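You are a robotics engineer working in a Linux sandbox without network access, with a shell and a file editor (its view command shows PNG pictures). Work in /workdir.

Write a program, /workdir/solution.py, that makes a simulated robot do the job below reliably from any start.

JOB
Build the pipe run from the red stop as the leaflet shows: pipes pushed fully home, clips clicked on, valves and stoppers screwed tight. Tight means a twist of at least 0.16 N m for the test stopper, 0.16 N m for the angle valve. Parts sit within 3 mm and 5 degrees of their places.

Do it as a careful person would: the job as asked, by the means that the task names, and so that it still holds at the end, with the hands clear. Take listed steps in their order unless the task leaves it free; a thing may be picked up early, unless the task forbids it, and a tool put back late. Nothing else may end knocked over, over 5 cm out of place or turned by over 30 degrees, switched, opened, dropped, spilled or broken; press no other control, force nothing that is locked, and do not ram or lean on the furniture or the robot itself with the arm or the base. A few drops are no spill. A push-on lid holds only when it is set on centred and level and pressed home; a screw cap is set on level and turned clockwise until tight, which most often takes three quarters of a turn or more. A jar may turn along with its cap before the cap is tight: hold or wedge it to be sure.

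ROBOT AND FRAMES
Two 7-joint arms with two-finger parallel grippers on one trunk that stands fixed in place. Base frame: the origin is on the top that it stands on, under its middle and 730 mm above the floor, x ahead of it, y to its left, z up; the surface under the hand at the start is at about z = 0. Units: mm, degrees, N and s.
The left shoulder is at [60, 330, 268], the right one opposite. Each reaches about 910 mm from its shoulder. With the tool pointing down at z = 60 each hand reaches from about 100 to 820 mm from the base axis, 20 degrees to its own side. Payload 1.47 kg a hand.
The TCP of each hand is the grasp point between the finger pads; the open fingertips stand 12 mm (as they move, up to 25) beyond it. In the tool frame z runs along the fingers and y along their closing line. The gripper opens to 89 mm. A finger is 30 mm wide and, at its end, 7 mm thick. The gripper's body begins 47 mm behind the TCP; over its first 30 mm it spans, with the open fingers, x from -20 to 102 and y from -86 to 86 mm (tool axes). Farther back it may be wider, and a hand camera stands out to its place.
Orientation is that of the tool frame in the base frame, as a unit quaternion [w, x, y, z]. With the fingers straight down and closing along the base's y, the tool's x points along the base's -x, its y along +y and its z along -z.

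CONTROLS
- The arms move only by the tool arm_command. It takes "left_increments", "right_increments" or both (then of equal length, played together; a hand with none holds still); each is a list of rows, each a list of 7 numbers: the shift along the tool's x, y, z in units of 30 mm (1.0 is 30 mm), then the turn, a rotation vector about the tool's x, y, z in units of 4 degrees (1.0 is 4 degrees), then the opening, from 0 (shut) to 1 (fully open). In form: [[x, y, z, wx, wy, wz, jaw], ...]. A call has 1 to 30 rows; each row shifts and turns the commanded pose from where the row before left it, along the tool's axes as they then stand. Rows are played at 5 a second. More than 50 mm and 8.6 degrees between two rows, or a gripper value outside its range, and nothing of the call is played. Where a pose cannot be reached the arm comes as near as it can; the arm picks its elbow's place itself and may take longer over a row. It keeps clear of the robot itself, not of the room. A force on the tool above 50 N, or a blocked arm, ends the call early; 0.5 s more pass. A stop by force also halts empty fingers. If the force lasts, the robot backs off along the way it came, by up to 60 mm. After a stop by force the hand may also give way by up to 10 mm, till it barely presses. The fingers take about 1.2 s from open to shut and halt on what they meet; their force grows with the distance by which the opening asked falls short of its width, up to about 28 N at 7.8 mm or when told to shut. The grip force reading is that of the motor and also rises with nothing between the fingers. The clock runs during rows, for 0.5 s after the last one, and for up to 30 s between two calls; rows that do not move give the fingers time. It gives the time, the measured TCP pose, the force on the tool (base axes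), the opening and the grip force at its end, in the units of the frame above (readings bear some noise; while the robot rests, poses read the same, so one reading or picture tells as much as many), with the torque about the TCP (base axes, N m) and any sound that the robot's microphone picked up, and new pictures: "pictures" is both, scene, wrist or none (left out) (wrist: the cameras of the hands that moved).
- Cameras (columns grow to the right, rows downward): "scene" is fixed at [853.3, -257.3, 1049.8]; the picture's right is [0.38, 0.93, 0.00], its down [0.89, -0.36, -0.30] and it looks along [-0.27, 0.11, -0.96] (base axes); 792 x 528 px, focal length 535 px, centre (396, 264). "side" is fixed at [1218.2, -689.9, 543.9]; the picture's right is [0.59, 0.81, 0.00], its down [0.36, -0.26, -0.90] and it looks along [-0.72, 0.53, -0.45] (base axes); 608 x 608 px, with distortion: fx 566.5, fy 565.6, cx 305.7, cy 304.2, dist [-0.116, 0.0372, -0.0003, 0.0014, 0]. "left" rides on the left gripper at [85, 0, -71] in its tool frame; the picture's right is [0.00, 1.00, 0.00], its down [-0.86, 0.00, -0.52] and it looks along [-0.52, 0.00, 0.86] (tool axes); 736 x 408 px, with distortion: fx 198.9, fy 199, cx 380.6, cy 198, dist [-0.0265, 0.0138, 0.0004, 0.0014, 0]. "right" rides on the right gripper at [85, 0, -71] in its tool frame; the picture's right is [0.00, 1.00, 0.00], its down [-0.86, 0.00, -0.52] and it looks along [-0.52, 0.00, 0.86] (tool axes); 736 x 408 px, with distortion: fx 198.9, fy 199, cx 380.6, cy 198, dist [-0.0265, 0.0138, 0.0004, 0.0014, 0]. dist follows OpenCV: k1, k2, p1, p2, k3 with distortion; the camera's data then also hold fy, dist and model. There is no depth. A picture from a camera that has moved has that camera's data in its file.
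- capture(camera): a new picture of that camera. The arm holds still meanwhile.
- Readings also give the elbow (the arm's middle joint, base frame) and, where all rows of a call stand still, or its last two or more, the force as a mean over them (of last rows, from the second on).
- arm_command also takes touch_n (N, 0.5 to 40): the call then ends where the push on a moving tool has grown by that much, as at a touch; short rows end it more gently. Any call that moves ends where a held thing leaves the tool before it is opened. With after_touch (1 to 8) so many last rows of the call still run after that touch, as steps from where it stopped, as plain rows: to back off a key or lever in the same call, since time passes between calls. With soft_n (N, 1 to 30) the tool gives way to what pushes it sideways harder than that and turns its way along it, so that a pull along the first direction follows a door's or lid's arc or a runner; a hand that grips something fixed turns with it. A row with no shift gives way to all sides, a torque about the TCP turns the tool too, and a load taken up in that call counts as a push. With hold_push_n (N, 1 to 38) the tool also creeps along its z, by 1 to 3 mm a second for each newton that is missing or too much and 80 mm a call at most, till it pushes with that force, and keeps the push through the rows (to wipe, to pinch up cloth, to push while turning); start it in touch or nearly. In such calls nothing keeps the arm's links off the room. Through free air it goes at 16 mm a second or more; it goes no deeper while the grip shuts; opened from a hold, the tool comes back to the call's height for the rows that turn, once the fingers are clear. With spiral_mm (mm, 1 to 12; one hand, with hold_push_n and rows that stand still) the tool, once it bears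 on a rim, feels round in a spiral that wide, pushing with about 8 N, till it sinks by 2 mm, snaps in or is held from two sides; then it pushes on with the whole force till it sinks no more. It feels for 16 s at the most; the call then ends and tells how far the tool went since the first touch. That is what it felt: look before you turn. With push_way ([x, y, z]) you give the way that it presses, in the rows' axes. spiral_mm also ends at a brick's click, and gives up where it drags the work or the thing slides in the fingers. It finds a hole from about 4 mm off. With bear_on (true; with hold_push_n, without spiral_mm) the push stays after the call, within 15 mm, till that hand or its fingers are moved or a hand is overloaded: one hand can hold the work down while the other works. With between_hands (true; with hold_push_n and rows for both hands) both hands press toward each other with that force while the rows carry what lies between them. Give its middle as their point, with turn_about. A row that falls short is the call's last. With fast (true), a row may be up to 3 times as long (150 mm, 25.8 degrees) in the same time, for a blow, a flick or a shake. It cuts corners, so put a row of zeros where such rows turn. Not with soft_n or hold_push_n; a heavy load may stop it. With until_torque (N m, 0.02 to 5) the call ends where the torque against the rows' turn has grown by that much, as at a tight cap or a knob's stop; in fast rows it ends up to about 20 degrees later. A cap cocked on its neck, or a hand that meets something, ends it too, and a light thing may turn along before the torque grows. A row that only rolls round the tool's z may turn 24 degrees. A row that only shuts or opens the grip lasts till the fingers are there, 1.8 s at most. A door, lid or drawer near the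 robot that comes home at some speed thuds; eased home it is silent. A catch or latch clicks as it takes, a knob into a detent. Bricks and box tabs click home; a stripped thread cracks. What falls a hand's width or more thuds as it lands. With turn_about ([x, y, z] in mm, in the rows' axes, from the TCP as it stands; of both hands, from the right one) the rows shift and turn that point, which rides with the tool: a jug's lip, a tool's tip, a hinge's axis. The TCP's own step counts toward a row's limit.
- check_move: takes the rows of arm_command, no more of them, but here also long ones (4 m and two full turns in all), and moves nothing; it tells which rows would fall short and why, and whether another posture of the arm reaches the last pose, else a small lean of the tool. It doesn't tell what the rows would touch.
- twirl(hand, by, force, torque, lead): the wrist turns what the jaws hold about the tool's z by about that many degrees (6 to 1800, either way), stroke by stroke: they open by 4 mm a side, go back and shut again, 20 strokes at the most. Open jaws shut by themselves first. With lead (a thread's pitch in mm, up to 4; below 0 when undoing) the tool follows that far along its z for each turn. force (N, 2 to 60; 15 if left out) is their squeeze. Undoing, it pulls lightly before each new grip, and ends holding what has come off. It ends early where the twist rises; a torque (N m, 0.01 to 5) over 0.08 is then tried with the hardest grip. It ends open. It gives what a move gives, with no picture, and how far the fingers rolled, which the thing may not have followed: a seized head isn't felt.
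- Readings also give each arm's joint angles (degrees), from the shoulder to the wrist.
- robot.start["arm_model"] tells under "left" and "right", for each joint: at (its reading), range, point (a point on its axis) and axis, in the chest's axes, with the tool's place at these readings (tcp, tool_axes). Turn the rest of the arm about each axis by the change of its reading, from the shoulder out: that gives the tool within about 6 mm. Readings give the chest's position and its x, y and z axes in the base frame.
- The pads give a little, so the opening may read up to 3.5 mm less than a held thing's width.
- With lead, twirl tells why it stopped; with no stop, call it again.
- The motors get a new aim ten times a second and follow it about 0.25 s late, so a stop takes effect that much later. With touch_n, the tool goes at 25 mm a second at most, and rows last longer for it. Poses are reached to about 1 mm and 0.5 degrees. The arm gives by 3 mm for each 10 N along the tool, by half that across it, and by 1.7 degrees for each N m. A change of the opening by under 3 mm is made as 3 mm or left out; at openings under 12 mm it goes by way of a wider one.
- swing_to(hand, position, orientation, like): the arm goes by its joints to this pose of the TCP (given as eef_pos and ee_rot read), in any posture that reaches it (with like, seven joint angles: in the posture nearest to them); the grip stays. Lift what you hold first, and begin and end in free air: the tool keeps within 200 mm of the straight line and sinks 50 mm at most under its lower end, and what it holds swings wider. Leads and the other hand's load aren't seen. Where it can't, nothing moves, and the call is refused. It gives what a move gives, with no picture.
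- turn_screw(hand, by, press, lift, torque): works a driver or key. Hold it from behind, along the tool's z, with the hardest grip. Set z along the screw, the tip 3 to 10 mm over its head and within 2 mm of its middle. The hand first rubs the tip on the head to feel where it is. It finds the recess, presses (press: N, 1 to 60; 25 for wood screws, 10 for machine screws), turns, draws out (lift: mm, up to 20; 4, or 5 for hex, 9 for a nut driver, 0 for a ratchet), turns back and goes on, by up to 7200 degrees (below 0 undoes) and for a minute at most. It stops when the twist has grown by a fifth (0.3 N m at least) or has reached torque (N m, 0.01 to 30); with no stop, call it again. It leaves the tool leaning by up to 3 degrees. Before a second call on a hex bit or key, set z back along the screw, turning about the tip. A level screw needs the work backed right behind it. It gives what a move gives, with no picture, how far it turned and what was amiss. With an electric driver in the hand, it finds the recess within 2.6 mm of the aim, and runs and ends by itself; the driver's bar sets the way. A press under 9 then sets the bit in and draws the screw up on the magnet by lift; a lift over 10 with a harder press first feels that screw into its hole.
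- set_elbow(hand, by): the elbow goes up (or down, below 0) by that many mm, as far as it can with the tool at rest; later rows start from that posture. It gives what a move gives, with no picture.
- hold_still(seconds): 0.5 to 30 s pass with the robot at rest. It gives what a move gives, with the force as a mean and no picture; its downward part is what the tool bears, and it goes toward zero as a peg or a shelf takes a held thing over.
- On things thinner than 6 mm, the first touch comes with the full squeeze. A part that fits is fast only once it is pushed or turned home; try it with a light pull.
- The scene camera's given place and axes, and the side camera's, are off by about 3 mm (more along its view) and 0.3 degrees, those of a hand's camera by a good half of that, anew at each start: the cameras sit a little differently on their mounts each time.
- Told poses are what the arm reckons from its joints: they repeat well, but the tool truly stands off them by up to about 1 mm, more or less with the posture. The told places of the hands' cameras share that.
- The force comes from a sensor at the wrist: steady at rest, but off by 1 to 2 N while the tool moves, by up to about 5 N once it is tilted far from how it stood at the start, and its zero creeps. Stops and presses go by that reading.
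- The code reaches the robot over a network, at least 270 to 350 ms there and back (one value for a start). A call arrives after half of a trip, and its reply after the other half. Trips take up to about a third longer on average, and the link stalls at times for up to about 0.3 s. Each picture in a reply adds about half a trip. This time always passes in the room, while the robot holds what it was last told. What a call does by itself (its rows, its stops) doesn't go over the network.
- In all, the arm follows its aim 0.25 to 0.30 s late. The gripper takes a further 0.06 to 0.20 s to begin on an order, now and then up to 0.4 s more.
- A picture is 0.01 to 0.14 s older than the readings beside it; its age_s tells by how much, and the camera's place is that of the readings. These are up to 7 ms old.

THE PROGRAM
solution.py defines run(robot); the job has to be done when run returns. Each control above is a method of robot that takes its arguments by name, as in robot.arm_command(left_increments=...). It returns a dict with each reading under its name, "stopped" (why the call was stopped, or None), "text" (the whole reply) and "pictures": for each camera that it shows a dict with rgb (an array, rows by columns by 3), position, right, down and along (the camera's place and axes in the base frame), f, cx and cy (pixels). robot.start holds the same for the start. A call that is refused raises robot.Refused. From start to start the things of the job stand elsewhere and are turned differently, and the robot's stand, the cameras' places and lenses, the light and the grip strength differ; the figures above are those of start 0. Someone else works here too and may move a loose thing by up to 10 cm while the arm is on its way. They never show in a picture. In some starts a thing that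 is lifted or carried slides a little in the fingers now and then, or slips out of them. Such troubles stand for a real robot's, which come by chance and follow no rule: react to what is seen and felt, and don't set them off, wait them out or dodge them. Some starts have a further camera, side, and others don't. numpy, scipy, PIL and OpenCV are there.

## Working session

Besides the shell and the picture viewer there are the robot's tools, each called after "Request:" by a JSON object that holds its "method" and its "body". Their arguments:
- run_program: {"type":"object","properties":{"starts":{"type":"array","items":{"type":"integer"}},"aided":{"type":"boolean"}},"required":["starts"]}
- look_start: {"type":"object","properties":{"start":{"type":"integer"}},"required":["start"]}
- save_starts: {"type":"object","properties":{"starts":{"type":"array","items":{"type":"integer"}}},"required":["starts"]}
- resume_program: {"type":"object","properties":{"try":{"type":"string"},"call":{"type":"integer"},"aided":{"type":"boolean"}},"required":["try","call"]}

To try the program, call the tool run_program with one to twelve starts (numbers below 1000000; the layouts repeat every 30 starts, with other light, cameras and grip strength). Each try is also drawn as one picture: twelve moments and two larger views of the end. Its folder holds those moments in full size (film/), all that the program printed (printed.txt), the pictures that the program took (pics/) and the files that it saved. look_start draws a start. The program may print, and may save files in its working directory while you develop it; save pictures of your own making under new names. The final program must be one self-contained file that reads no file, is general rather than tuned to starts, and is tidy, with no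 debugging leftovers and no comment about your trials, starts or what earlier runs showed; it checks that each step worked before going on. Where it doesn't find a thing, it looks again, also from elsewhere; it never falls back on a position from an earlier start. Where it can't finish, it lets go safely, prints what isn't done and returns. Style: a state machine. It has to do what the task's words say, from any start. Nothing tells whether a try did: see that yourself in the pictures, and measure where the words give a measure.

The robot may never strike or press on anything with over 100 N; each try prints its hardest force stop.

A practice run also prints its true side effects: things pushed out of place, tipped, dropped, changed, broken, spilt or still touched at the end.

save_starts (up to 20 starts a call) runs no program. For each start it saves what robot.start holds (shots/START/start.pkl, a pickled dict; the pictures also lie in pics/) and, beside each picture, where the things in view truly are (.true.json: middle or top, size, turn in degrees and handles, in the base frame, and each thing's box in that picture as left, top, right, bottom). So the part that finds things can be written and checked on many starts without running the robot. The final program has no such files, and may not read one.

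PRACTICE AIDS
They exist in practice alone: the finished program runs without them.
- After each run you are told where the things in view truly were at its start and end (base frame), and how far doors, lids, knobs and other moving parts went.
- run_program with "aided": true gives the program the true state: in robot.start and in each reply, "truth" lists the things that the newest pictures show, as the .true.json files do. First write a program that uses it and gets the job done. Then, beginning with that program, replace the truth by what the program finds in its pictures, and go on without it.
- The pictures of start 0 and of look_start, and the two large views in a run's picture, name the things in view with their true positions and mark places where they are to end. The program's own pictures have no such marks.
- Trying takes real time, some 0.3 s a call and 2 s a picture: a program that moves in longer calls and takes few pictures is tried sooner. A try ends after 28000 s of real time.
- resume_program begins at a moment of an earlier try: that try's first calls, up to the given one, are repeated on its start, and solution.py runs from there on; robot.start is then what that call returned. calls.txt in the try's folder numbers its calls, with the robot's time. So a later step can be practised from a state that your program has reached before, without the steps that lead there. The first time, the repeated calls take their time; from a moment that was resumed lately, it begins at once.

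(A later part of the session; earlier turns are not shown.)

```bash
cd /workdir; cat src/j_job.py
```

```text
# ---------------------------------------------------------------------- job

@dataclass(eq=False)
class Station:
    """A step of the leaflet: a part of a kind goes to a place on the rail."""
    name: str
    kind: Kind
    place: np.ndarray
    entry: float = 0.0          # how far beyond its place it is set down, to be pushed toward the red stop
    base: "Station" = None      # what it is pushed or screwed into
    part: Part = None
    upsets: int = 0
    pressed: bool = False       # whether it has had the firm push that ends all doubt


def leaflet_steps():
    fittings = [Station(f"{kind.name} {number}", kind, shift(x, 0, RAIL_FLOOR) @ spin(Z, turn), entry)
                for kind, number, x, turn, entry
                in zip((ELBOW, TEE, TEE, ELBOW), (1, 1, 2, 2), STATIONS, (0, 0, 0, 180), (12, 22.5, 22.5, 22.5))]
    steps = fittings[:1]
    for k in range(3):
        steps += [Station(f"pipe {k + 1}", PIPE, shift(STATIONS[k] + 60, 0, PIPE_HEIGHT), 21.5, fittings[k]), fittings[k + 1]]
    steps += [Station(f"clip {k + 1}", CLIP, shift(x, 0, RAIL_FLOOR)) for k, x in enumerate(SEATS)]
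    return steps + [Station(f"{kind.name} on {fittings[k].name}", kind, fittings[k].place @ SCREW_SEAT, 0, fittings[k])
                    for kind, k in ((VALVE, 1), (VALVE, 2), (STOPPER, 0), (STOPPER, 3))]


SCREW_SEAT = shift(z=RING_TOP - THREAD)
VIEWS = np.array([shift(-75, 70), shift(-25, 0), shift(-75, -70)])
STOP_PLAY = 0.5     # the first elbow is left so far from the red stop; the first pipe's push closes the gap
SIDESTEP = 60
SLIDE_FIT, PUSH_FIT, FIRM_PUSH, HOLD_DOWN, LEVEL, CLICK_FIT = 4, 24, 38, 28, 15, 38      # the most force for each
TIGHT = 0.28
MOST_UPSETS = 10
MOST_UPSETS = 4  #DEV

State = Enum("State", "SURVEY FIND PLAN PICK CARRY SET_DOWN DRIVE VERIFY RECOVER END")


class Job:
    """The state machine. Each state is a method that does its step, checks it and returns the next state."""

    def __init__(self, robot):
        readings = dict(robot.start)
        self.robot, self.hands = robot, [Hand(robot, name, readings) for name in ("left", "right")]
        self.world, self.stations, self.random = World(), leaflet_steps(), np.random.default_rng(0)
        self.todo = list(self.stations)
        self.hand = self.hands[0]       # the hand at work
        self.part = None                # the part being worked on
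        self.hop = None                 # the carry under way
        self.held = None                # the part's pose in the tool's frame while the hand holds it
        self.taken_at = None            # the tool's pose where it took the part
        self.vain_surveys = 0

    def run(self):
        state = State.SURVEY
        while state is not State.END:
            note(state.name, self.station.name)  #DEV
            try:
                state = getattr(self, state.name.lower())()
            except (Setback, self.robot.Refused) as trouble:
                print(f"{self.station.name}: {trouble}")
                note('SETBACK', trouble)  #DEV
                self.station.upsets += 1
                state = State.RECOVER if self.station.upsets < MOST_UPSETS + 3 else State.END
        print("Not done: " + ", ".join(station.name for station in self.todo) if self.todo else "The pipe run is built.")

    # Helpers

    @property
    def station(self):
        return (self.todo or self.stations[-1:])[0]

    def luck(self, shape):
        """Noise for the choices, which grows with each upset so that a failed way is not simply repeated."""
        return self.random.random(shape) * min(self.station.upsets, 3)

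    def goal(self, station):
        """Where a step's part is to end; what goes into a fitting follows that fitting."""
        if station.kind.screws:
            return station.base.part.pose @ SCREW_SEAT
        return moved(self.world.rail @ station.place, self.along() * (self.creep(station.base) if station.base else 0))

    def creep(self, station):
        """How far a fitted part stands beyond its place, along the rail."""
        return (station.part.pose - self.world.rail @ station.place)[:3, 3] @ self.along()

    def short_by(self, pose):
        """How far a part at this pose still has to go toward the red stop."""
        return (pose - self.goal(self.station))[:3, 3] @ self.along()

    def along(self):
        return self.world.rail[:3, 0]

    def planner(self, part):
        mine = part.kind is self.station.kind
        return Planner(self.hands, self.world.terrain(part), self.world.bench, part.kind,
                       self.goal(self.station) if mine else part.pose, self.along() * self.station.entry, self.luck)

    def helper(self):
        return next(hand for hand in self.hands if hand is not self.hand)

    def use(self, hand):
        """Puts a hand to work, with the other one out of its way."""
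        self.hand = hand
        if not self.helper().parked:
            self.helper().park(self.world.terrain())
        return hand

    def view(self, place):
        """Three close pictures of a place from different sides."""
        terrain, options = self.world.terrain(), []
        for hand, turn in product(self.hands, range(-140, 141, 20)):
            views = placed(spin(Z, bearing(place - hand.shoulder) + turn) @ DOWN, (*place[:2], 88)) @ VIEWS
            rise = max(0, 12 - clearance(terrain, views, hand_points(FULL_GAP, 0)))
            views = shift(z=rise) @ views
            cost = rise / 10 + abs(turn) / 50 + 30 * np.exp(-hand.ease(views).min() / 6) - place[1] * hand.side / 100
            options.append((cost + 2 * hand.parked + self.luck(()), hand, views))
        _, hand, views = min(options, key=lambda option: option[0])
        self.use(hand)
        pictures = []
        for view in views:
            hand.travel(terrain, view)
            pictures.append(hand.look())
        return pictures

    def examine(self, part):
        """Looks closely at a loose part, and at its neighbours if they show. Tells whether it is there."""
        pictures = self.view(part.place)
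        self.world.align(pictures, part.place)
        for picture, other in product(pictures, self.world.parts):
            picture.cover(other.prisms() if other is not part and (other.fitted or other.fresh) else [])
        if not self.world.recognise(part, pictures):
            part.kind, part.doubt = None, 2
            return False
        for other in self.world.loose():
            if not other.fresh and other.distance(part.place) < 100 and other in self.world.parts:
                self.world.recognise(other, pictures, thorough=False)
        return True

    def fingertip_pose(self, hand, terrain, places):
        """The best pose for touching one of the places from above with shut fingers; each place comes with a cost."""
        tools = every([shift(*place[:3]) for place in places], shift(z=fingertip(0)) @ ROUND @ DOWN)
        costs = strain(terrain, hand, shift(z=3) @ tools, np.zeros(len(tools)))[0] + np.repeat(places[:, 3], len(ROUND))
        costs += np.abs(hand.posture(tools)[:, 6]) / 100
        return costs.min(), tools[costs.argmin()]

    def touch(self, hand, terrain, tool, coming_from=0 * X, beyond=4):
        """Sets the shut fingers on a top where the tool pose says that it is."""
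        hand.grip(0)
        hover = moved(tool, Z * max(15, 12 - clearance(terrain, tool, hand.outline())))
        hand.travel(terrain, moved(hover, coming_from))
        hand.move(hover, step=15, rest=1)
        if abs(hand.lower(tool, beyond)) > 3.5:
            raise Setback("the fingertips did not land where they should")

    def engaged(self, pose):
        """Whether a part at this pose is lined up with its place and only needs driving home."""
        station = self.station
        for twin in self.goal(station) @ turns(Z, station.kind.twins):
            error = inv(twin) @ pose
            x, y, z = (pose - twin)[:3, 3] @ self.world.rail[:3, :3]
            upright = angle_between(error[:3, 2], Z) < 8 or station.kind is PIPE
            if upright and (station.kind.screws or angle_between(error[:3, 0], X) < 8):
                if station.entry:
                    return -5 < x < station.entry - 5.5 and abs(y) < 5 and abs(z) < 5
                return np.hypot(x, y) < 2.5 and z < (7.5 if station.kind.screws else 3.5)
        return False

    # States

    def survey(self):
        """Finds the bench and the loose parts, roughly, with the scene camera."""
        world = self.world
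        for hand in self.hands:
            hand.park(Terrain([]) if world.bench is None else world.terrain())
        picture = Picture(self.robot.capture(camera="scene")["pictures"]["scene"])
        seen, first = find_bench(picture), world.bench is None
        if first:
            world.bench = placed(spin(Z, bearing(seen[:3, 0])), (*seen[:2, 3], 0))
            world.rail, world.leaflet = world.bench @ RAIL_ON_BENCH, find_leaflet(picture, seen)
            for hand in self.hands if world.leaflet is not None else ():
                hand.hurdle = world.bench @ world.leaflet @ LEAFLET_TOP
            place = apply(world.rail, X * STATIONS[0])
            pictures = self.view(place)
            world.align(pictures, place, spans=range(-12, 13, 6))
            note('  bench', world.bench[:3, 3].round(1), turn_of(world.bench).round(2), 'rail', world.rail[:3, 3].round(1), turn_of(world.rail).round(2), support(RAIL, world.rail, pictures))  #DEV
            if support(RAIL, world.rail, pictures)[0] < 0.3:
                self.hand.park(world.terrain())
                world.bench = None
                raise Setback("the rail was not found")
        world.parts = [part for part in world.parts if part.kind or part.doubt == 2 and self.vain_surveys < 2]
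        for part in world.parts:
            part.fresh = False
        wanted = [station.kind.material for station in self.todo]
        world.add_spots(world.spots(picture, seen), wanted)
        if self.vain_surveys:
            for x in (-300, -100, 100, 300):
                hand = self.use(max(self.hands, key=lambda hand: hand.side * apply(world.bench, X * x)[1]))
                place = apply(world.bench, np.array([x, -30, 260]))
                hand.travel(world.terrain(), placed(spin(Z, bearing(place - hand.shoulder)) @ DOWN, place))
                world.add_spots(world.spots(hand.look(), world.bench), [])
        note('  parts', ' '.join('%s%s(%d %d)' % (p.material[:2], '?' * p.doubt, *p.place[:2]) for p in world.parts if not p.fitted))  #DEV
        return State.FIND

    def find(self):
        """Takes the parts in the order in which they lie; looks closely at the next and at what is near it or its place."""
        kind, goal = self.station.kind, self.goal(self.station)[:3, 3]
        choice = [part for part in self.world.parts if part.material == kind.material and part.kind in (None, kind)
                  and not part.fitted and part.doubt < 2]
        if not choice:
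            self.vain_surveys += 1
            raise Setback(f"no {kind.name} was found")
        self.part = min(choice, key=lambda part: (part is not self.part, part.doubt, part.place @ self.along()))
        likely = not self.part.doubt
        if not self.examine(self.part):
            return State.SURVEY if likely else State.FIND
        if self.part.kind is not kind:
            return State.FIND
        for other in self.world.loose():
            if not other.fresh and min(other.distance(self.part.place), other.distance(goal)) < 85 and other in self.world.parts:
                self.examine(other)
        self.vain_surveys = 0
        return State.PLAN

    def plan(self):
        """Chooses the next carry: for the part itself, or for a neighbour that is in the way."""
        part, goal = self.part, self.goal(self.station)
        if self.engaged(part.pose) and not part.kind.screws:
            return State.DRIVE
        others = [other for other in self.world.loose() if other is not part and other.kind]
        path = apply(np.array([goal, moved(goal, self.along() * self.station.entry)]), part.kind.shape.points)
        free = Terrain([prism for other in others for prism in other.prisms()]).above(path, 4).min() > 0
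        self.hop = self.planner(part).plan(part.pose) if free else None
        near = [(other.distance(place), other, place) for other in others for place in (part.place, goal[:3, 3])[1 - free:]]
        for distance, other, place in sorted(near, key=lambda entry: entry[0]):
            if not self.hop and distance < 110 and (other.fresh or self.examine(other)):
                self.part, self.hop = other, self.planner(other).aside(other.pose, place)
        if not self.hop:
            raise Setback("no grasp was found")
        note('  hop', self.part.kind.name, self.hop.arm.name, 'cost %.1f final %s width %.0f' % (self.hop.cost, self.hop.final, self.hop.grasp['width']), 'lean %.0f -> %.0f' % tuple(angle_between((p @ self.hop.grasp['pose'])[:3, 2], -Z) for p in (self.part.pose, self.hop.target)), self.hop.grasp['pose'][:3, 3].round(), 'to', self.hop.target[:3, 3].round())  #DEV
        return State.PICK

    def pick(self):
        """Checks from above that the part is still there, and takes it."""
        part, grasp, hand = self.part, self.hop.grasp, self.use(self.hop.arm)
        shape, width, terrain = part.kind.shape, grasp["width"], self.world.terrain()
        tool = part.pose @ grasp["pose"]
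        leeway = strain(self.world.terrain(part), hand, tool[None], width[None])[1][0]
        rise = Z * max(15, 12 - clearance(terrain, tool, hand_points(width, (FULL_GAP - width) / 2)))
        hand.travel(terrain, moved(tool, rise))
        pictures = [hand.look()]
        pose = refine(shape, part.pose, pictures, (1.5, 1.5, 0.3, 0, 0, 2), shift(*part.place))
        note('  hover plain %.2f' % (support(shape, pose, pictures)[0] / part.kind.plain), (pose - part.pose)[:3, 3].round(1), 'leeway', leeway, versus(part.kind, pose))  #DEV
        if support(shape, pose, pictures)[0] < 0.5 * part.kind.plain:
            raise Setback(f"the {part.kind.name} is no longer where it was")
        part.put(pose)
        tool = pose @ grasp["pose"]
        hand.grip(width + 2 * leeway)
        hand.move(moved(tool, rise))
        if hand.lower(tool) > 2.5:
            raise Setback("the fingers met something on the way down")
        held = inv(hand.pose()) @ pose
        held[1, 3] = inv(grasp["pose"])[1, 3]
        hand.grip(0)
        note('  gap', hand.gap(), hand.load().round(1), hand.read('grasp_force'))  #DEV
        if not -5 < hand.gap() - width < 3:
            hand.grip(width + 2 * leeway)
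            raise Setback(f"the fingers did not shut on the {part.kind.name} as planned")
        self.held, self.taken_at = held, tool
        return State.DRIVE if self.hop.final and self.engaged(pose) else State.CARRY

    def carry(self):
        """Brings the part over its target and measures both."""
        part, hop, hand = self.part, self.hop, self.hand
        terrain = self.world.terrain(part)
        for _ in range(3):
            tool, load = self.set_in_pose() @ inv(self.held), apply(self.held, part.kind.shape.points)
            rise = max(12 - clearance(terrain, tool, np.vstack([hand.outline(), load])), 25 - terrain.above(apply(tool, load), 8))
            hand.travel(terrain, moved(tool, Z * rise), load)
            picture = hand.look()
            self.held, slid = self.find_in_hand(picture)
            if not slid:
                break
            if self.taken_at is None:
                hop.target = tool @ self.held
            elif not self.can_set_down(terrain):
                raise Setback(f"the {part.kind.name} slid too far in the fingers")
        picture.cover(part.kind.shape.at(hand.pose() @ self.held))
        bench, goal = self.world.bench, self.goal(self.station)
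        self.world.align([picture], hop.target[:3, 3])
        if hop.final and part.kind.screws:
            self.measure(self.station.base.part, [picture])
        before = hop.target  #DEV
        hop.target = self.goal(self.station) @ inv(goal) @ hop.target if hop.final else self.world.bench @ inv(bench) @ hop.target
        note('  target moved', (hop.target - before)[:3, 3].round(1))  #DEV
        return State.SET_DOWN

    def set_in_pose(self):
        return moved(self.hop.target, self.along() * self.station.entry * self.hop.final)

    def can_set_down(self, terrain):
        tools = shift(z=1.5) @ np.array([self.set_in_pose(), self.hop.target]) @ inv(self.held)
        axial = angle_between(self.held[:3, 2], -Z) < 4 and np.hypot(*self.held[:2, 3]) < 3
        return (np.isfinite(strain(terrain, self.hand, tools, np.full(2, self.hop.grasp["width"]))[0]).all()
                and (axial or not (self.hop.final and self.part.kind.screws)))

    def find_in_hand(self, picture):
        """The held part's pose in the tool's frame, and whether it has slid from where it was."""
        shape, tool = self.part.kind.shape, self.hand.pose()
        pads = tool @ shift(z=fingertip(self.hand.gap()) - 9)
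        firm = refine(shape, tool @ self.held, [picture], (0.6, 0.4, 0.6, 0.7, 1, 1), pads)
        plumb = pads @ spin(Y, angle_about(pads[:3, 1], pads[:3, 2], -Z))
        starts = [plumb @ shift(z=sag) @ spin(Y, turn) @ inv(plumb) @ firm for sag, turn in product((0, 4, 8), range(-24, 25, 8))]
        slid = locate(shape, starts, [picture], (0.8, 0.4, 3, 0.7, 8, 1), plumb)
        (a, evidence), (b, rival) = (support(shape, pose, [picture]) for pose in (firm, slid))
        for tag, pose, sh, ev in ('firm', firm, a, evidence), ('slid', slid, b, rival):  #DEV
            d = inv(pads) @ pose @ inv(tool @ self.held) @ pads  #DEV
            note('  in hand', tag, 'plain %.2f ev %.0f' % (sh / self.part.kind.plain, ev), d[:3, 3].round(1), turn_of(d).round(1), versus(self.part.kind, pose))  #DEV
        has_slid = rival > 1.25 * evidence + 35
        return inv(tool) @ (slid if has_slid else firm), has_slid

    def measure(self, part, pictures):
        """Follows a fitting that may have crept along the rail."""
        starts = [moved(part.pose, self.along() * x) for x in (0, -2.5, 2.5, 5)]
        part.put(locate(part.kind.shape, starts, pictures, (2, 1, 0.2, 0, 0, 1)))
        note('  measure', part.kind.name, (inv(self.world.rail) @ part.pose)[:3, 3].round(1), versus(part.kind, part.pose))  #DEV

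    def set_down(self):
        """Lowers the part by touch, feeling about if it lands too high, and lets go unless it is to be driven home."""
        part, hop, hand = self.part, self.hop, self.hand
        tool = self.set_in_pose() @ inv(self.held)
        hand.move(moved(placed(tool, hand.aim[:3, 3]), (tool - hand.pose())[:3, 3] * (1, 1, 0)))
        if part.kind is PIPE:       # it lands off its middle, and would pivot under a firmer touch
            hand.lower(moved(tool, 3.5 * Z))
            hand.push(moved(tool, -6 * Z), -Z, 1.2)
            height = hand.pose()[2, 3] - tool[2, 3]
        else:
            height = hand.lower(tool, beyond=6)
        note('  landed %.1f' % height, hand.load().round(1), (hand.pose() - tool)[:2, 3].round(1))  #DEV
        if part.kind.screws and hop.target[2, 2] > 0.9:
            sunk = THREAD - 3 if hop.final else 3
            if height > sunk:
                stopped = hand.play([], rest=3, hold_push_n=6, spiral_mm=5, push_way=(-hand.pose()[2, :3]).tolist())
                hand.aim, height = hand.pose(), hand.pose()[2, 3] - tool[2, 3]
                note('  spiral %.1f' % height, hand.load().round(1), (hand.pose() - tool)[:2, 3].round(1), stopped)  #DEV
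            if height > sunk:
                raise Setback(f"the {part.kind.name} did not find its hole")
        elif hop.final:
            for x, y in ((0, 1.5), (0, -1.5), (1.8, 0), (-1.8, 0), (1.8, 2), (-1.8, -2), (1.8, -2), (-1.8, 2)):
                if height > 3.5:
                    aside = moved(tool, self.world.rail[:3, :3] @ (x, y, 0))
                    hand.nudge(4 * Z)
                    hand.settle(aside[:3, 3] + (height + 4) * Z)
                    height = hand.lower(aside, beyond=4)
                    note('  landed %.1f' % height, (x, y), hand.load().round(1))  #DEV
            if height > 3.5:
                raise Setback(f"the {part.kind.name} did not sink into its place")
        hand.relax()
        part.put(hand.pose() @ self.held)
        if hop.final and part.kind is not CLIP:
            return State.DRIVE
        self.let_go()
        return State.DRIVE if hop.final else State.FIND

    def let_go(self):
        hand, part = self.hand, self.part
        part.put(hand.pose() @ self.held)
        leeway = strain(self.world.terrain(part), hand, moved(hand.pose(), Z)[None], self.hop.grasp["width"][None])[1][0]
        self.held, part.fresh = None, False
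        hand.grip(hand.gap() + 2 + 2 * leeway)
        hand.withdraw(self.world.terrain())

    def drive(self):
        """Pushes, clicks or screws the part home."""
        station = self.station
        if station.kind is CLIP:
            self.press_on(apply(self.goal(station), Z * CLIP_TOP), CLICK_FIT)
        elif station.kind.screws:
            self.screw_in()
        elif self.held is None:
            self.press_home()
        elif station.kind is PIPE:
            self.hold_down(station.base.part)
            self.push_home(PUSH_FIT, beyond=10, tries=3)
            self.stand_back()
            self.let_go()
        else:
            self.push_home(SLIDE_FIT, beyond=-STOP_PLAY if station is self.stations[0] else 4, tries=8)
            self.let_go()
        return State.VERIFY

    def push_home(self, force, beyond, tries):
        """Pushes the held part toward the red stop, at most so far beyond its place; feels about if it catches on a rim."""
        hand, along = self.hand, self.along()
        home = self.hop.target @ inv(self.held)
        home[2, 3] = hand.pose()[2, 3]
        for y, z in [(0, 0), (1.5, 0), (-1.5, 0), (0, 2.5), (2, 2.5), (-2, 2.5), (3, 0), (-3, 0)][:tries]:
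            aim = moved(home, self.world.rail[:3, :3] @ (-beyond, y, z))
            hand.settle(aim[:3, 3] + along * ((hand.pose() - aim)[:3, 3] @ along + 2.5 * bool(y or z)))
            hand.push(aim, -along, force)
            note('  pushed to', ((hand.pose() - home)[:3, 3] @ self.world.rail[:3, :3]).round(1), hand.load().round(1), (y, z))  #DEV
            hand.relax()
            note('  relaxed', ((hand.pose() - home)[:3, 3] @ self.world.rail[:3, :3]).round(1), hand.load().round(1), self.helper().load().round(1))  #DEV
            if (hand.pose() - home)[:3, 3] @ along < 9:
                break

    def press_home(self):
        """Levels a part that has stopped short in the run, and pushes it on from behind with the side of the shut fingers."""
        station, part, rail, along = self.station, self.part, self.world.rail, self.along()
        if (part.pose - self.goal(station))[2, 3] > 1.5:
            self.press_on(apply(part.pose, Z * RING_TOP) if part.kind is not PIPE else part.place + 15 * along + 7.5 * Z, LEVEL)
        hand, terrain = self.use(max(self.hands, key=lambda hand: hand.side * along[1])), self.world.terrain()
        back = apply(inv(rail) @ part.pose, part.kind.shape.points)[:, 0].max()
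        tools = rail @ shift(back + 19, 0, PIPE_HEIGHT - 5 + fingertip(0)) @ LENGTHWISE @ DOWN
        tool = tools[hand.ease(tools).argmax()]
        self.touch(hand, terrain, tool, beyond=0)
        fittings = [step.part for step in self.stations if step.part and step.kind in (ELBOW, TEE)]
        if fittings:
            self.hold_down(fittings[-1])
        hand.push(moved(tool, -along * (self.short_by(part.pose) + 14)), -along, FIRM_PUSH if fittings else SLIDE_FIT)
        note('  pressed home', ((hand.pose() - tool)[:3, 3] @ rail[:3, :3]).round(1), hand.load().round(1))  #DEV
        hand.relax(resting=0)
        hand.nudge(3 * along)
        station.pressed = True
        self.stand_back()
        hand.withdraw(terrain)

    def hold_down(self, fitting):
        """Presses on a fitting with the other hand's shut fingers, so that neither it tips nor the board slides."""
        helper = self.helper()
        tip = placed(self.world.rail, apply(fitting.pose, Z * RING_TOP)) @ shift(6, 0, 5) @ spin(Y, -45)
        tools = tip @ CROSSWISE @ DOWN @ shift(z=-fingertip(0))
        self.touch(helper, self.world.terrain(self.part), tools[helper.ease(tools).argmax()], -SIDESTEP * self.along())
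        helper.press(HOLD_DOWN)
        note('  holding', helper.pose()[:3, 3], helper.load().round(1))  #DEV

    def stand_back(self):
        """Takes the other hand out of the way."""
        helper, terrain = self.helper(), self.world.terrain(self.part)
        if not helper.parked:
            helper.relax(resting=0)
            helper.nudge(20 * Z, step=10)
            helper.nudge(SIDESTEP * helper.side * Y)
            helper.withdraw(terrain)
            helper.park(terrain)

    def press_on(self, top, force):
        terrain = self.world.terrain()
        options = [(*self.fingertip_pose(hand, terrain, np.array([[*top, hand.parked]])), hand) for hand in self.hands]
        _, tool, hand = min(options, key=lambda option: option[0])
        self.touch(self.use(hand), terrain, tool)
        snaps = hand.snaps  #DEV
        hand.press(force)
        note('  pressed %.1f' % (hand.pose() - tool)[2, 3], hand.load().round(1), 'snaps', hand.snaps - snaps)  #DEV
        hand.withdraw(terrain)

    def screw_in(self):
        hand = self.hand
        hand.press(2)
        for _ in range(4):
            reply = hand.call("twirl", hand=hand.name, by=1500, force=15, torque=TIGHT, lead=1.8)
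            note('  twirl', extras(reply), hand.pose()[:3, 3].round(1))  #DEV
            if reply["stopped"]:
                break
        hand.aim, hand.opening = hand.pose(), hand.gap()
        creep = (hand.pose() - self.world.rail @ self.station.place)[:3, 3] @ self.along()
        note('  creep %.1f' % creep)  #DEV
        self.part.put(self.goal(self.station))
        self.held = None
        hand.withdraw(self.world.terrain())

    def verify(self):
        """Measures the part against its place; one that is not home is taken up again."""
        station, part, world = self.station, self.part, self.world
        shape, place = part.kind.shape, self.goal(station)[:3, 3] + self.along() * 22 * (part.kind is PIPE)
        pictures = self.view(place)
        world.align(pictures, place)
        if station.base:
            self.measure(station.base.part, pictures)
        if part.kind is PIPE:
            for picture in pictures:
                picture.cover(station.base.part.prisms())
        goal = self.goal(station)
        if station.entry:
            skews = [shift(-47) @ spin((0, *skew)) @ shift(47) for skew in product((0, -2.5), (0, -2.5, 2.5))]
            starts = every([moved(goal, self.along() * x) for x in range(-3, 25, 3)], skews if part.kind is PIPE else skews[:1])
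        else:
            starts = every([moved(goal, Z * z) for z in (0, 3, 6)], turns(Z, range(0, 360, 30) if part.kind is VALVE else [0]))
        pose = locate(shape, starts, pictures, (3, 3, 3, 3, 3, 5))
        x, y, z = (pose - goal)[:3, 3] @ world.rail[:3, :3]
        plain = support(shape, pose, pictures)[0] / part.kind.plain
        note('  verify plain %.2f' % plain, np.round((x, y, z), 1), turn_of(inv(goal) @ pose).round(1), versus(part.kind, pose))  #DEV
        if plain < 0.55:
            raise Setback(f"the {part.kind.name} is not at its place")
        part.put(pose)
        short = station.entry and x > (2.6 if station.pressed else 1.4)
        if short or abs(y) > 3 or z > (2.5 if part.kind is PIPE else 1.5) or not self.engaged(pose):
            if station.entry and self.engaged(pose) and not station.pressed:
                return State.DRIVE
            raise Setback(f"the {part.kind.name} is not home")
        station.part, part.fitted, self.part = part, True, None
        if part.kind in (ELBOW, TEE):
            part.put(part.kind.squared(pose))
        self.todo.remove(station)
        if not self.todo:
            self.hand.park(world.terrain())
        return State.FIND if self.todo else State.END

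    def recover(self):
        """Gets the hands free after an upset. A part that is still held goes back to where it was taken."""
        hand, world = self.hand, self.world
        if self.held is not None:
            hand.aim = hand.pose()
            self.stand_back()
            hand.grip(0)
            if hand.gap() < 5:
                self.held = None
            elif self.engaged(hand.pose() @ self.held):
                self.let_go()
            elif self.taken_at is not None:
                self.hop, self.taken_at = replace(self.hop, target=self.taken_at @ self.held, final=False), None
                return State.CARRY
            else:
                hand.lower(moved(hand.pose(), -150 * Z))
                self.let_go()
        for hand in self.hands:
            if not hand.parked and world.bench is not None:
                hand.withdraw(world.terrain())
                hand.park(world.terrain())
        return State.SURVEY if self.station.upsets < MOST_UPSETS else State.END


def run(robot):
    Job(robot).run()
```

```bash
cd /workdir; cat src/b_shapes.py src/c_models.py src/d_vision.py src/e_survey.py
```

```text
# ------------------------------------------------------------------- shapes

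class Shape:
    """A body made of convex prisms, each an outline drawn out along the z of a pose."""

    def __init__(self, *prisms, creases=True):
        self.prisms = prisms
        edges, planes = zip(*(self.describe(prism) for prism in prisms))
        edges = list(map(np.concatenate, zip(*edges)))
        self.normals, self.offsets = map(np.concatenate, zip(*planes))
        self.first = np.cumsum([0] + [len(offsets) for _, offsets in planes[:-1]])
        bare = (self.outside(edges[0]) < 0.01).sum(1) == 1
        self.points, self.tangents, self.face, self.other_face, self.sharp, self.length = (e[bare] for e in edges)
        self.sharp &= creases
        self.middle = (self.points.min(0) + self.points.max(0)) / 2

    @staticmethod
    def describe(prism):
        """Points along a prism's edges, with the faces that meet there, and its planes."""
        bottom, top = np.split(corners(prism), 2)
        count = len(top)
        up = np.tile(prism[3][:3, 2], (count, 1))
        sides = unit(np.cross(np.roll(bottom, -1, 0) - bottom, up))
        starts = np.vstack([bottom, top, bottom])
        ways = np.vstack([np.roll(bottom, -1, 0), np.roll(top, -1, 0), top]) - starts
        lengths = np.linalg.norm(ways, axis=1)
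        pieces = np.int32(lengths / 2.03) + 1
        edge = np.repeat(np.arange(3 * count), pieces)
        share = np.concatenate([(np.arange(n) + 0.5) / n for n in pieces])
        edges = (starts[edge] + ways[edge] * share[:, None], unit(ways)[edge], np.tile(sides, (3, 1))[edge],
                 np.vstack([-up, up, np.roll(sides, 1, 0)])[edge], (edge < 2 * count) | (count < 9),
                 (lengths / pieces)[edge])
        normals = np.vstack([sides, -up[0], up[0]])
        return edges, (normals, dot(normals, np.vstack([bottom, bottom[0], top[0]])))

    def at(self, pose):
        """The prisms, carried to a pose."""
        return [(outline, low, high, pose @ own) for outline, low, high, own in self.prisms]

    def outside(self, points):
        """About how far each point lies outside each prism."""
        return np.maximum.reduceat(points @ self.normals.T - self.offsets, self.first, axis=1)

    def exit(self, points, ways):
        """How far along each ray it last leaves the body; minus infinity where it misses."""
        slope = (ways @ self.normals.T).astype(np.float32) + np.float32(1e-7)
        reach = (self.offsets - 0.1 - points @ self.normals.T).astype(np.float32) / slope
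        enters = np.maximum.reduceat(np.where(slope < 0, reach, -np.inf), self.first, axis=1)
        leaves = np.minimum.reduceat(np.where(slope > 0, reach, np.inf), self.first, axis=1)
        return np.where(leaves > enters, leaves, -np.inf).max(1)

    def edges(self, pose, eye):
        """The outline and creases that show from the eye: points, tangents and the lengths they stand for."""
        ways = apply(inv(pose), eye) - self.points
        front, other_front = dot(self.face, ways) > 0, dot(self.other_face, ways) > 0
        shown = np.flatnonzero((front ^ other_front) | (front & self.sharp))
        shown = shown[self.exit(self.points[shown], unit(ways[shown])) < 0]
        return apply(pose, self.points[shown]), self.tangents[shown] @ pose[:3, :3].T, self.length[shown]


def corners(prism):
    outline, low, high, pose = prism
    return apply(pose, np.vstack([np.c_[outline, np.full(len(outline), z)] for z in (low, high)]))


def box(xs, ys, zs):
    (x0, x1), (y0, y1) = sorted(xs), sorted(ys)
    return np.array([(x0, y0), (x1, y0), (x1, y1), (x0, y1)], float), min(zs), max(zs), np.eye(4)


def rod(radius, low, high, pose=np.eye(4), sides=24):
    angles = np.arange(sides) * 2 * np.pi / sides
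    return radius * np.c_[np.cos(angles), np.sin(angles)], low, high, pose


def bore(radius, mouth, pose=np.eye(4)):
    """The rim of a hole in a face."""
    return rod(radius, mouth - 1, mouth + 0.02, pose)


def both(half):
    return -half, half


# -------------------------------------------------------- the things of the job
# The bench's and the rail's frames lie on the table, x along the run, away from the red stop.
# A part's frame lies at its foot, z up as it is to be fitted; a pipe's lies in its middle.

BOARD_TOP, RAIL_FLOOR, PIPE_HEIGHT, BLOCK_TOP = 12, 16, 36, 25
RING_TOP, THREAD = 46, 10        # the height of a fitting, and the length that screws into it
CLIP_TOP = 37
RAIL_ON_BENCH = shift(0, 70)
BLOCKS = [shift(x, -100) for x in (-300, -220, 220, 300)]
STATIONS = -190.3, -70.7, 48.9, 168.5    # where the fittings stand along the rail
SEATS = -130, -10, 110           # where the pipes' middles and the clips sit

BOARD = Shape(box(both(400), both(180), (0, BOARD_TOP)))
BLOCK = Shape(box(both(17), both(17), (BOARD_TOP, BLOCK_TOP)), bore(8.8, BLOCK_TOP))
CHOCKS = Shape(*[box((e * 188, e * 218), (70 + f * 28, 70 + f * 39.5), (BOARD_TOP, 18.5)) for e in both(1) for f in both(1)],
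               *[box((e * 223.5, e * 235), (55, 85), (BOARD_TOP, 18.5)) for e in both(1)])
CRADLES = Shape(*[box((x + e - 4, x + e + 4), (-25 + f * 8, -25 + f * 12.4), (BOARD_TOP, 27.5))
                  for x in (-135, 0, 135) for e in both(34.4) for f in both(1)])
BENCH = Shape(*BOARD.prisms, *CHOCKS.prisms, *CRADLES.prisms, *[prism for at in BLOCKS for prism in BLOCK.at(at)])
RAIL = Shape(box((-222, -208.1), both(26.8), (BOARD_TOP, 34)),
             *[box((-221, 222.4), (f * 23.9, f * 25.8), (24, 24.4)) for f in both(1)],
             *[box((x + e * 9.2, x + e * 11.4), both(22), (RAIL_FLOOR, 22)) for x in SEATS for e in both(1)],
             *[box((x - 3.9, x + 3.9), both(7.2), (RAIL_FLOOR, 28.7)) for x in SEATS], creases=False)
RAIL_BED = Shape(box(both(222), both(26.8), (BOARD_TOP, RAIL_FLOOR)))
LEAFLET = Shape((np.array([(-6.0, 0), (200, 0), (200, 275), (125, 275)]), -216, 216, spin(Y, 90) @ spin(Z, 90)))
LEAFLET_TOP = shift(0, 140, 265)


def fitting_shape(*ends):
    sockets = [shift(z=20) @ spin(Y, 90 * end) for end in ends]
    return Shape(rod(13.35, 32.5, 46), bore(10, 46), box(both(17.8), both(21.7), (0, 3.6)),
                 box(both(11.25), both(11.25), (2, 32.5)), *[bore(1.9, 3.6, shift(y=y)) for y in both(17)],
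                 *[rod(11.25, 0, 29.9, socket) for socket in sockets])


TEE_SHAPE, ELBOW_SHAPE = fitting_shape(-1, 1), fitting_shape(1)
PIPE_SHAPE = Shape(rod(7.5, -47.5, 47.5, spin(Y, 90)))
CLIP_SHAPE = Shape(box(both(7.6), both(21.5), (28, 35.9)), *[box(both(7.6), (f * 8.5, f * 21.5), (0, 29)) for f in both(1)])
VALVE_SHAPE = Shape(rod(14.85, 46, 59), rod(11.8, 58, 61.9), bore(6, 61.9), rod(11.3, 17, 47), rod(14.5, 10.1, 18.2, sides=6),
                    rod(7.6, 0, 11), rod(4.8, 0, 22.1, shift(z=32) @ spin(Y, 90)))
STOPPER_SHAPE = Shape(rod(13.8, 14, 42.1), rod(11.4, 41, 43.9), rod(14.3, 10, 14.8), rod(7.5, 0, 11))


# ------------------------------------------------------------------- vision

def sample(image, pixels):
    """The image's values at sub-pixel places; zero outside."""
    pixels = np.float32(pixels - 0.5)
    values = cv2.remap(image, pixels.reshape(len(pixels), -1, 2), None, cv2.INTER_LINEAR)
    return values.reshape(*pixels.shape[:-1], *image.shape[2:])


class Picture:
    """A camera's picture, with the direction and strength of the edges in it."""

    def __init__(self, data):
        self.rgb, self.eye = data["rgb"], np.array(data["position"], float)
        self.axes = np.array([data["right"], data["down"], data["along"]], float)
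        self.focal = np.array([data["f"], data.get("fy", data["f"])])
        self.centre, self.lens = np.array([data["cx"], data["cy"]]), data.get("dist", np.zeros(5))
        smooth = cv2.GaussianBlur(np.float32(self.rgb), (0, 0), 0.7)
        gx, gy = (cv2.Scharr(smooth, -1, *order, scale=1 / 32) for order in ((1, 0), (0, 1)))
        self.grain = np.dstack([dot(gx, gx) - dot(gy, gy), 2 * dot(gx, gy), dot(gx, gx) + dot(gy, gy)])
        self.faint = 6 * np.median(self.grain[..., 2]) + 6
        self.clear = np.ones(self.rgb.shape[:2], np.float32)

    def project(self, points):
        seen = (points - self.eye) @ self.axes.T
        x, y = np.moveaxis(np.clip(seen[..., :2] / np.maximum(seen[..., 2:], 1), -2.5, 2.5), -1, 0)
        k1, k2, p1, p2, k3 = self.lens
        r = x * x + y * y
        scale = 1 + r * (k1 + r * (k2 + r * k3)) + 2 * (p1 * y + p2 * x)
        return self.centre + self.focal * np.stack([x * scale + p2 * r, y * scale + p1 * r], -1)

    def cover(self, prisms):
        """Leaves out what these prisms hide."""
        for prism in prisms:
            hull = cv2.convexHull(np.int32(self.project(corners(prism))))
            cv2.fillConvexPoly(self.clear, hull, 0)
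            cv2.polylines(self.clear, [hull], True, 0, 5)

    def expect(self, shape, pose):
        """Where a shape's edges should show: points, pixels, doubled directions, and weights in pixels."""
        points, tangents, lengths = shape.edges(pose, self.eye)
        pixels = self.project(points)
        du, dv = (self.project(points + 0.1 * tangents) - pixels).T * 10
        size = np.hypot(du, dv) + 1e-6
        directions = np.c_[dv * dv - du * du, -2 * du * dv] / size[:, None] ** 2
        return points, tangents, pixels, directions, lengths * size * sample(self.clear, pixels)

    def match(self, shape, pose, reach):
        """Looks across each expected edge for a real one within about reach pixels.

        Returns the points, the directions across, the distances in mm, how well each fits (0 to 1), and the weights.
        """
        points, tangents, pixels, directions, weights = self.expect(shape, pose)
        across = unit(np.cross(tangents, points - self.eye))
        stride = self.project(points + across) - pixels
        per_mm = np.linalg.norm(stride, axis=1) + 1e-6
        steps = np.arange(-np.ceil(2.5 * reach) - 1, np.ceil(2.5 * reach) + 2)
        grain = sample(self.grain, pixels[:, None] + steps[:, None] * (stride / per_mm[:, None])[:, None])
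        energy = np.maximum(dot(grain[..., :2], directions[:, None]), 0)
        before, here, after = np.sqrt(energy[:, :-2]), np.sqrt(energy[:, 1:-1]), np.sqrt(energy[:, 2:])
        peak = (here > before) & (here >= after)
        offsets = steps[1:-1] + peak * (after - before) / np.maximum(4 * here - 2 * before - 2 * after, 1e-6)
        energy, total = energy[:, 1:-1], grain[:, 1:-1, 2] + 1e-6
        fits = peak * (energy / total) ** 3 * energy / (energy + self.faint) * np.exp(-(offsets / reach) ** 2 / 2)
        best = np.arange(len(points)), np.argmax(fits * here ** 0.25, axis=1)
        return points, across, offsets[best] / per_mm, fits[best], weights


FREE = (20, 20, 20, 30, 30, 30)


def refine(shape, pose, pictures, slack=FREE, about=None, reaches=(3, 2, 2, 1.4, 1, 1, 0.8, 0.8)):
    """Draws a shape's pose onto the edges in the pictures.

    slack says how far it is likely to be off along and round the axes of the frame about, or of the shape.
    """
    about = pose @ shift(*shape.middle) if about is None else about
    own, slack, change = inv(about) @ pose, np.array(slack, float), np.zeros(6)
    for reach in reaches:
        matches = [picture.match(shape, pose, reach) for picture in pictures]
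        points, across, distances, fits, weights = map(np.concatenate, zip(*matches))
        levers = np.radians(np.cross(points - about[:3, 3], across))
        rows = np.c_[across @ about[:3, :3], levers @ about[:3, :3]] * slack
        weighted = rows.T * fits * weights / 4
        step = np.linalg.solve(weighted @ rows + np.eye(6), weighted @ distances - change)
        change += step
        about = about @ shift(*(step * slack)[:3]) @ spin((step * slack)[3:])
        pose = about @ own
    return pose


def support(shape, pose, pictures):
    """The share of a shape's edges that the pictures bear out, and the evidence in its favour in pixels."""
    fits, weights = map(np.concatenate, zip(*(picture.match(shape, pose, 0.8)[3:] for picture in pictures)))
    return fits @ weights / (weights.sum() + 30), (fits - 0.16) @ weights


def locate(shape, poses, pictures, *options):
    """Refines each of the poses and returns the one that the pictures bear out best."""
    return max((refine(shape, pose, pictures, *options) for pose in poses), key=lambda pose: support(shape, pose, pictures)[1])


def search(shape, rotations, place, pictures, count, coarse=2):
    """Slides the shape about the place in each of the rotations; returns the poses that lie best on the edges."""
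    half = 36 // coarse
    offsets = np.mgrid[-20:21:2, -20:21:2, -14:15:3.5].reshape(3, -1).T
    poses = shift(*place) @ rotations @ shift(*-shape.middle)
    scores = np.zeros((len(poses), len(offsets)), np.float32)
    for picture in pictures:
        field = picture.grain[..., :2] * (picture.clear / (picture.grain[..., 2] + picture.faint))[..., None]
        field = cv2.resize(field, None, fx=1 / coarse, fy=1 / coarse, interpolation=cv2.INTER_AREA)
        padded = np.pad(field, [[half], [half], [0]])
        windows = np.lib.stride_tricks.sliding_window_view(padded, (2 * half + 1,) * 2, axis=(0, 1))
        slides = (picture.project(place + offsets) - picture.project(place)) / coarse + half + 0.5
        for score, pose in zip(scores, poses):
            _, _, pixels, directions, weights = picture.expect(shape, pose)
            u, v = np.clip(np.int32(pixels / coarse), 0, np.array(field.shape[1::-1]) - 1).T
            votes = np.tensordot(np.float32(directions * weights[:, None]), windows[v, u], 2)
            score += sample(votes, slides) - 0.3 / coarse * weights.sum()
    return [moved(poses[k], offsets[scores[k].argmax()]) for k in np.argsort(-scores.max(1))[:count]]


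# ------------------------------------------------------------------- survey

def tint(picture, points):
    """The logarithm of the colours that show at these points."""
    return np.log(np.float32(sample(picture.rgb, picture.project(points))) + 8)


def find_bench(picture):
    """The bench's pose as the picture shows it: a greenish oblong on warm wood, with the rail on it."""
    points = grid((100, 1000), (-850, 850), 5, BOARD_TOP)
    colours = tint(picture, points)
    warmth = colours[..., 0] - colours[..., 1]
    warmth = np.clip(warmth, *np.percentile(warmth, (15, 55)))
    finds = []
    for yaw in range(0, 180, 3):
        local = np.abs(apply(spin(Z, -yaw), grid(both(480), both(480), 5)))
        beyond = np.maximum(local[..., 0] - 400, local[..., 1] - 180)
        response = cv2.filter2D(warmth, -1, np.float32(np.sign(beyond) * (np.abs(beyond) < 40)))
        x, y, _ = points.reshape(-1, 3)[response.argmax()]
        finds.append((response.max(), yaw, x, y))
    _, yaw, x, y = max(finds)
    poses = [refine(BOARD, shift(x, y) @ spin(Z, yaw + turn), [picture], (9, 9, 0, 0, 0, 2), reaches=(5, 4, 3, 2))
             for turn in (0, 180)]
    poses = [refine(BENCH, pose, [picture], (3, 3, 6, 0.4, 0.4, 0.5)) for pose in poses]
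    return max(poses, key=lambda pose: support(RAIL, pose @ RAIL_ON_BENCH, [picture])[1] + support(BENCH, pose, [picture])[1])


def blur(image, sigma):
    return cv2.GaussianBlur(np.float32(image), (0, 0), sigma)


def grown(image, radius):
    return cv2.dilate(np.float32(image), cv2.getStructuringElement(cv2.MORPH_ELLIPSE, (2 * radius + 1,) * 2))


def shades(picture, bench, points):
    """Lightness, redness and blueness at these points of the bench's frame, against the board's own colour."""
    board = apply(bench, grid((-390, 390), (-170, 170), 10, BOARD_TOP))
    grey = np.median(tint(picture, board)[sample(picture.clear, picture.project(board)) > 0.9], axis=0)
    red, light, blue = np.moveaxis(tint(picture, apply(bench, points)) - grey, -1, 0)
    return light, red - light, blue - light


def find_leaflet(picture, bench):
    """The pose of the leaflet's lower edge in the bench's frame, or None."""
    points = grid((-500, 500), (186, 400), 2)
    light, _, blue = shades(picture, bench, points)
    _, labels, stats, _ = cv2.connectedComponentsWithStats(np.uint8(blur((blue > -0.06) & (light > -0.2), 1.5) > 0.7))
    wide = [label for label, stat in enumerate(stats) if label and stat[cv2.CC_STAT_WIDTH] > 150]
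    if not wide:
        return None
    sheet = points[np.isin(labels, wide)]
    left, right = (sheet[np.argmax(sheet @ (way, -1.5, 0))] for way in (-1, 1))
    return placed(spin(Z, bearing(right - left)), (left + right) / 2)


def find_spots(picture, bench, known):
    """The places in the bench's frame where each material shows beside the known prisms, the likeliest first."""
    picture.cover([(outline, low, high, bench @ pose) for outline, low, high, pose in known])
    points = grid((-580, 580), (-210, 300), 2, 28)
    free = sample(picture.clear, picture.project(apply(bench, points)))
    light, red, blue = shades(picture, bench, points)
    colours = dict(blue=(blue > 0.3) & (red < -0.2), brass=(blue < -0.55) & (red < 0.62),
                   copper=(red > 0.32) & (red < 0.8), white=(light > 0.3) & (red < 0.07) & (blue > 0))
    spots = {}
    for material, colour in colours.items():
        spots[material] = peaks(points, colour * free, 55 if material == "copper" else 32)
        free = free * (1 - grown(blur(colour, 2) > (0.8 if material == "white" else 0.5), 6))
    # Chrome has no colour of its own: it shows as edges that run in more than one direction.
    slope = np.dstack(np.gradient(blur(light, 0.6)))
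    slope = unit(slope) * (np.clip(np.linalg.norm(slope, axis=2) / 0.04 - 1, 0, 1) * free)[..., None]
    a, b = np.moveaxis(slope, 2, 0)
    spots["chrome"] = peaks(points, blur(a * a + b * b, 4) - np.hypot(blur(a * a - b * b, 4), blur(2 * a * b, 4)), 32)
    return spots


def peaks(points, shown, radius):
    """The middles of the part-sized patches in a map, the strongest first."""
    density, places = blur(shown, 7) - blur(shown, 20), []
    for peak in sorted(map(tuple, np.argwhere((density == grown(density, 14)) & (density > 0.04))), key=density.item)[::-1]:
        place = points[peak]
        for _ in range(3):
            place = np.average(points, (0, 1), shown * (np.linalg.norm(points - place, axis=-1) < radius))
        if place[1] > -190 and all(np.linalg.norm(place - other) > 25 for other in places):
            places.append(place)
    return places
```

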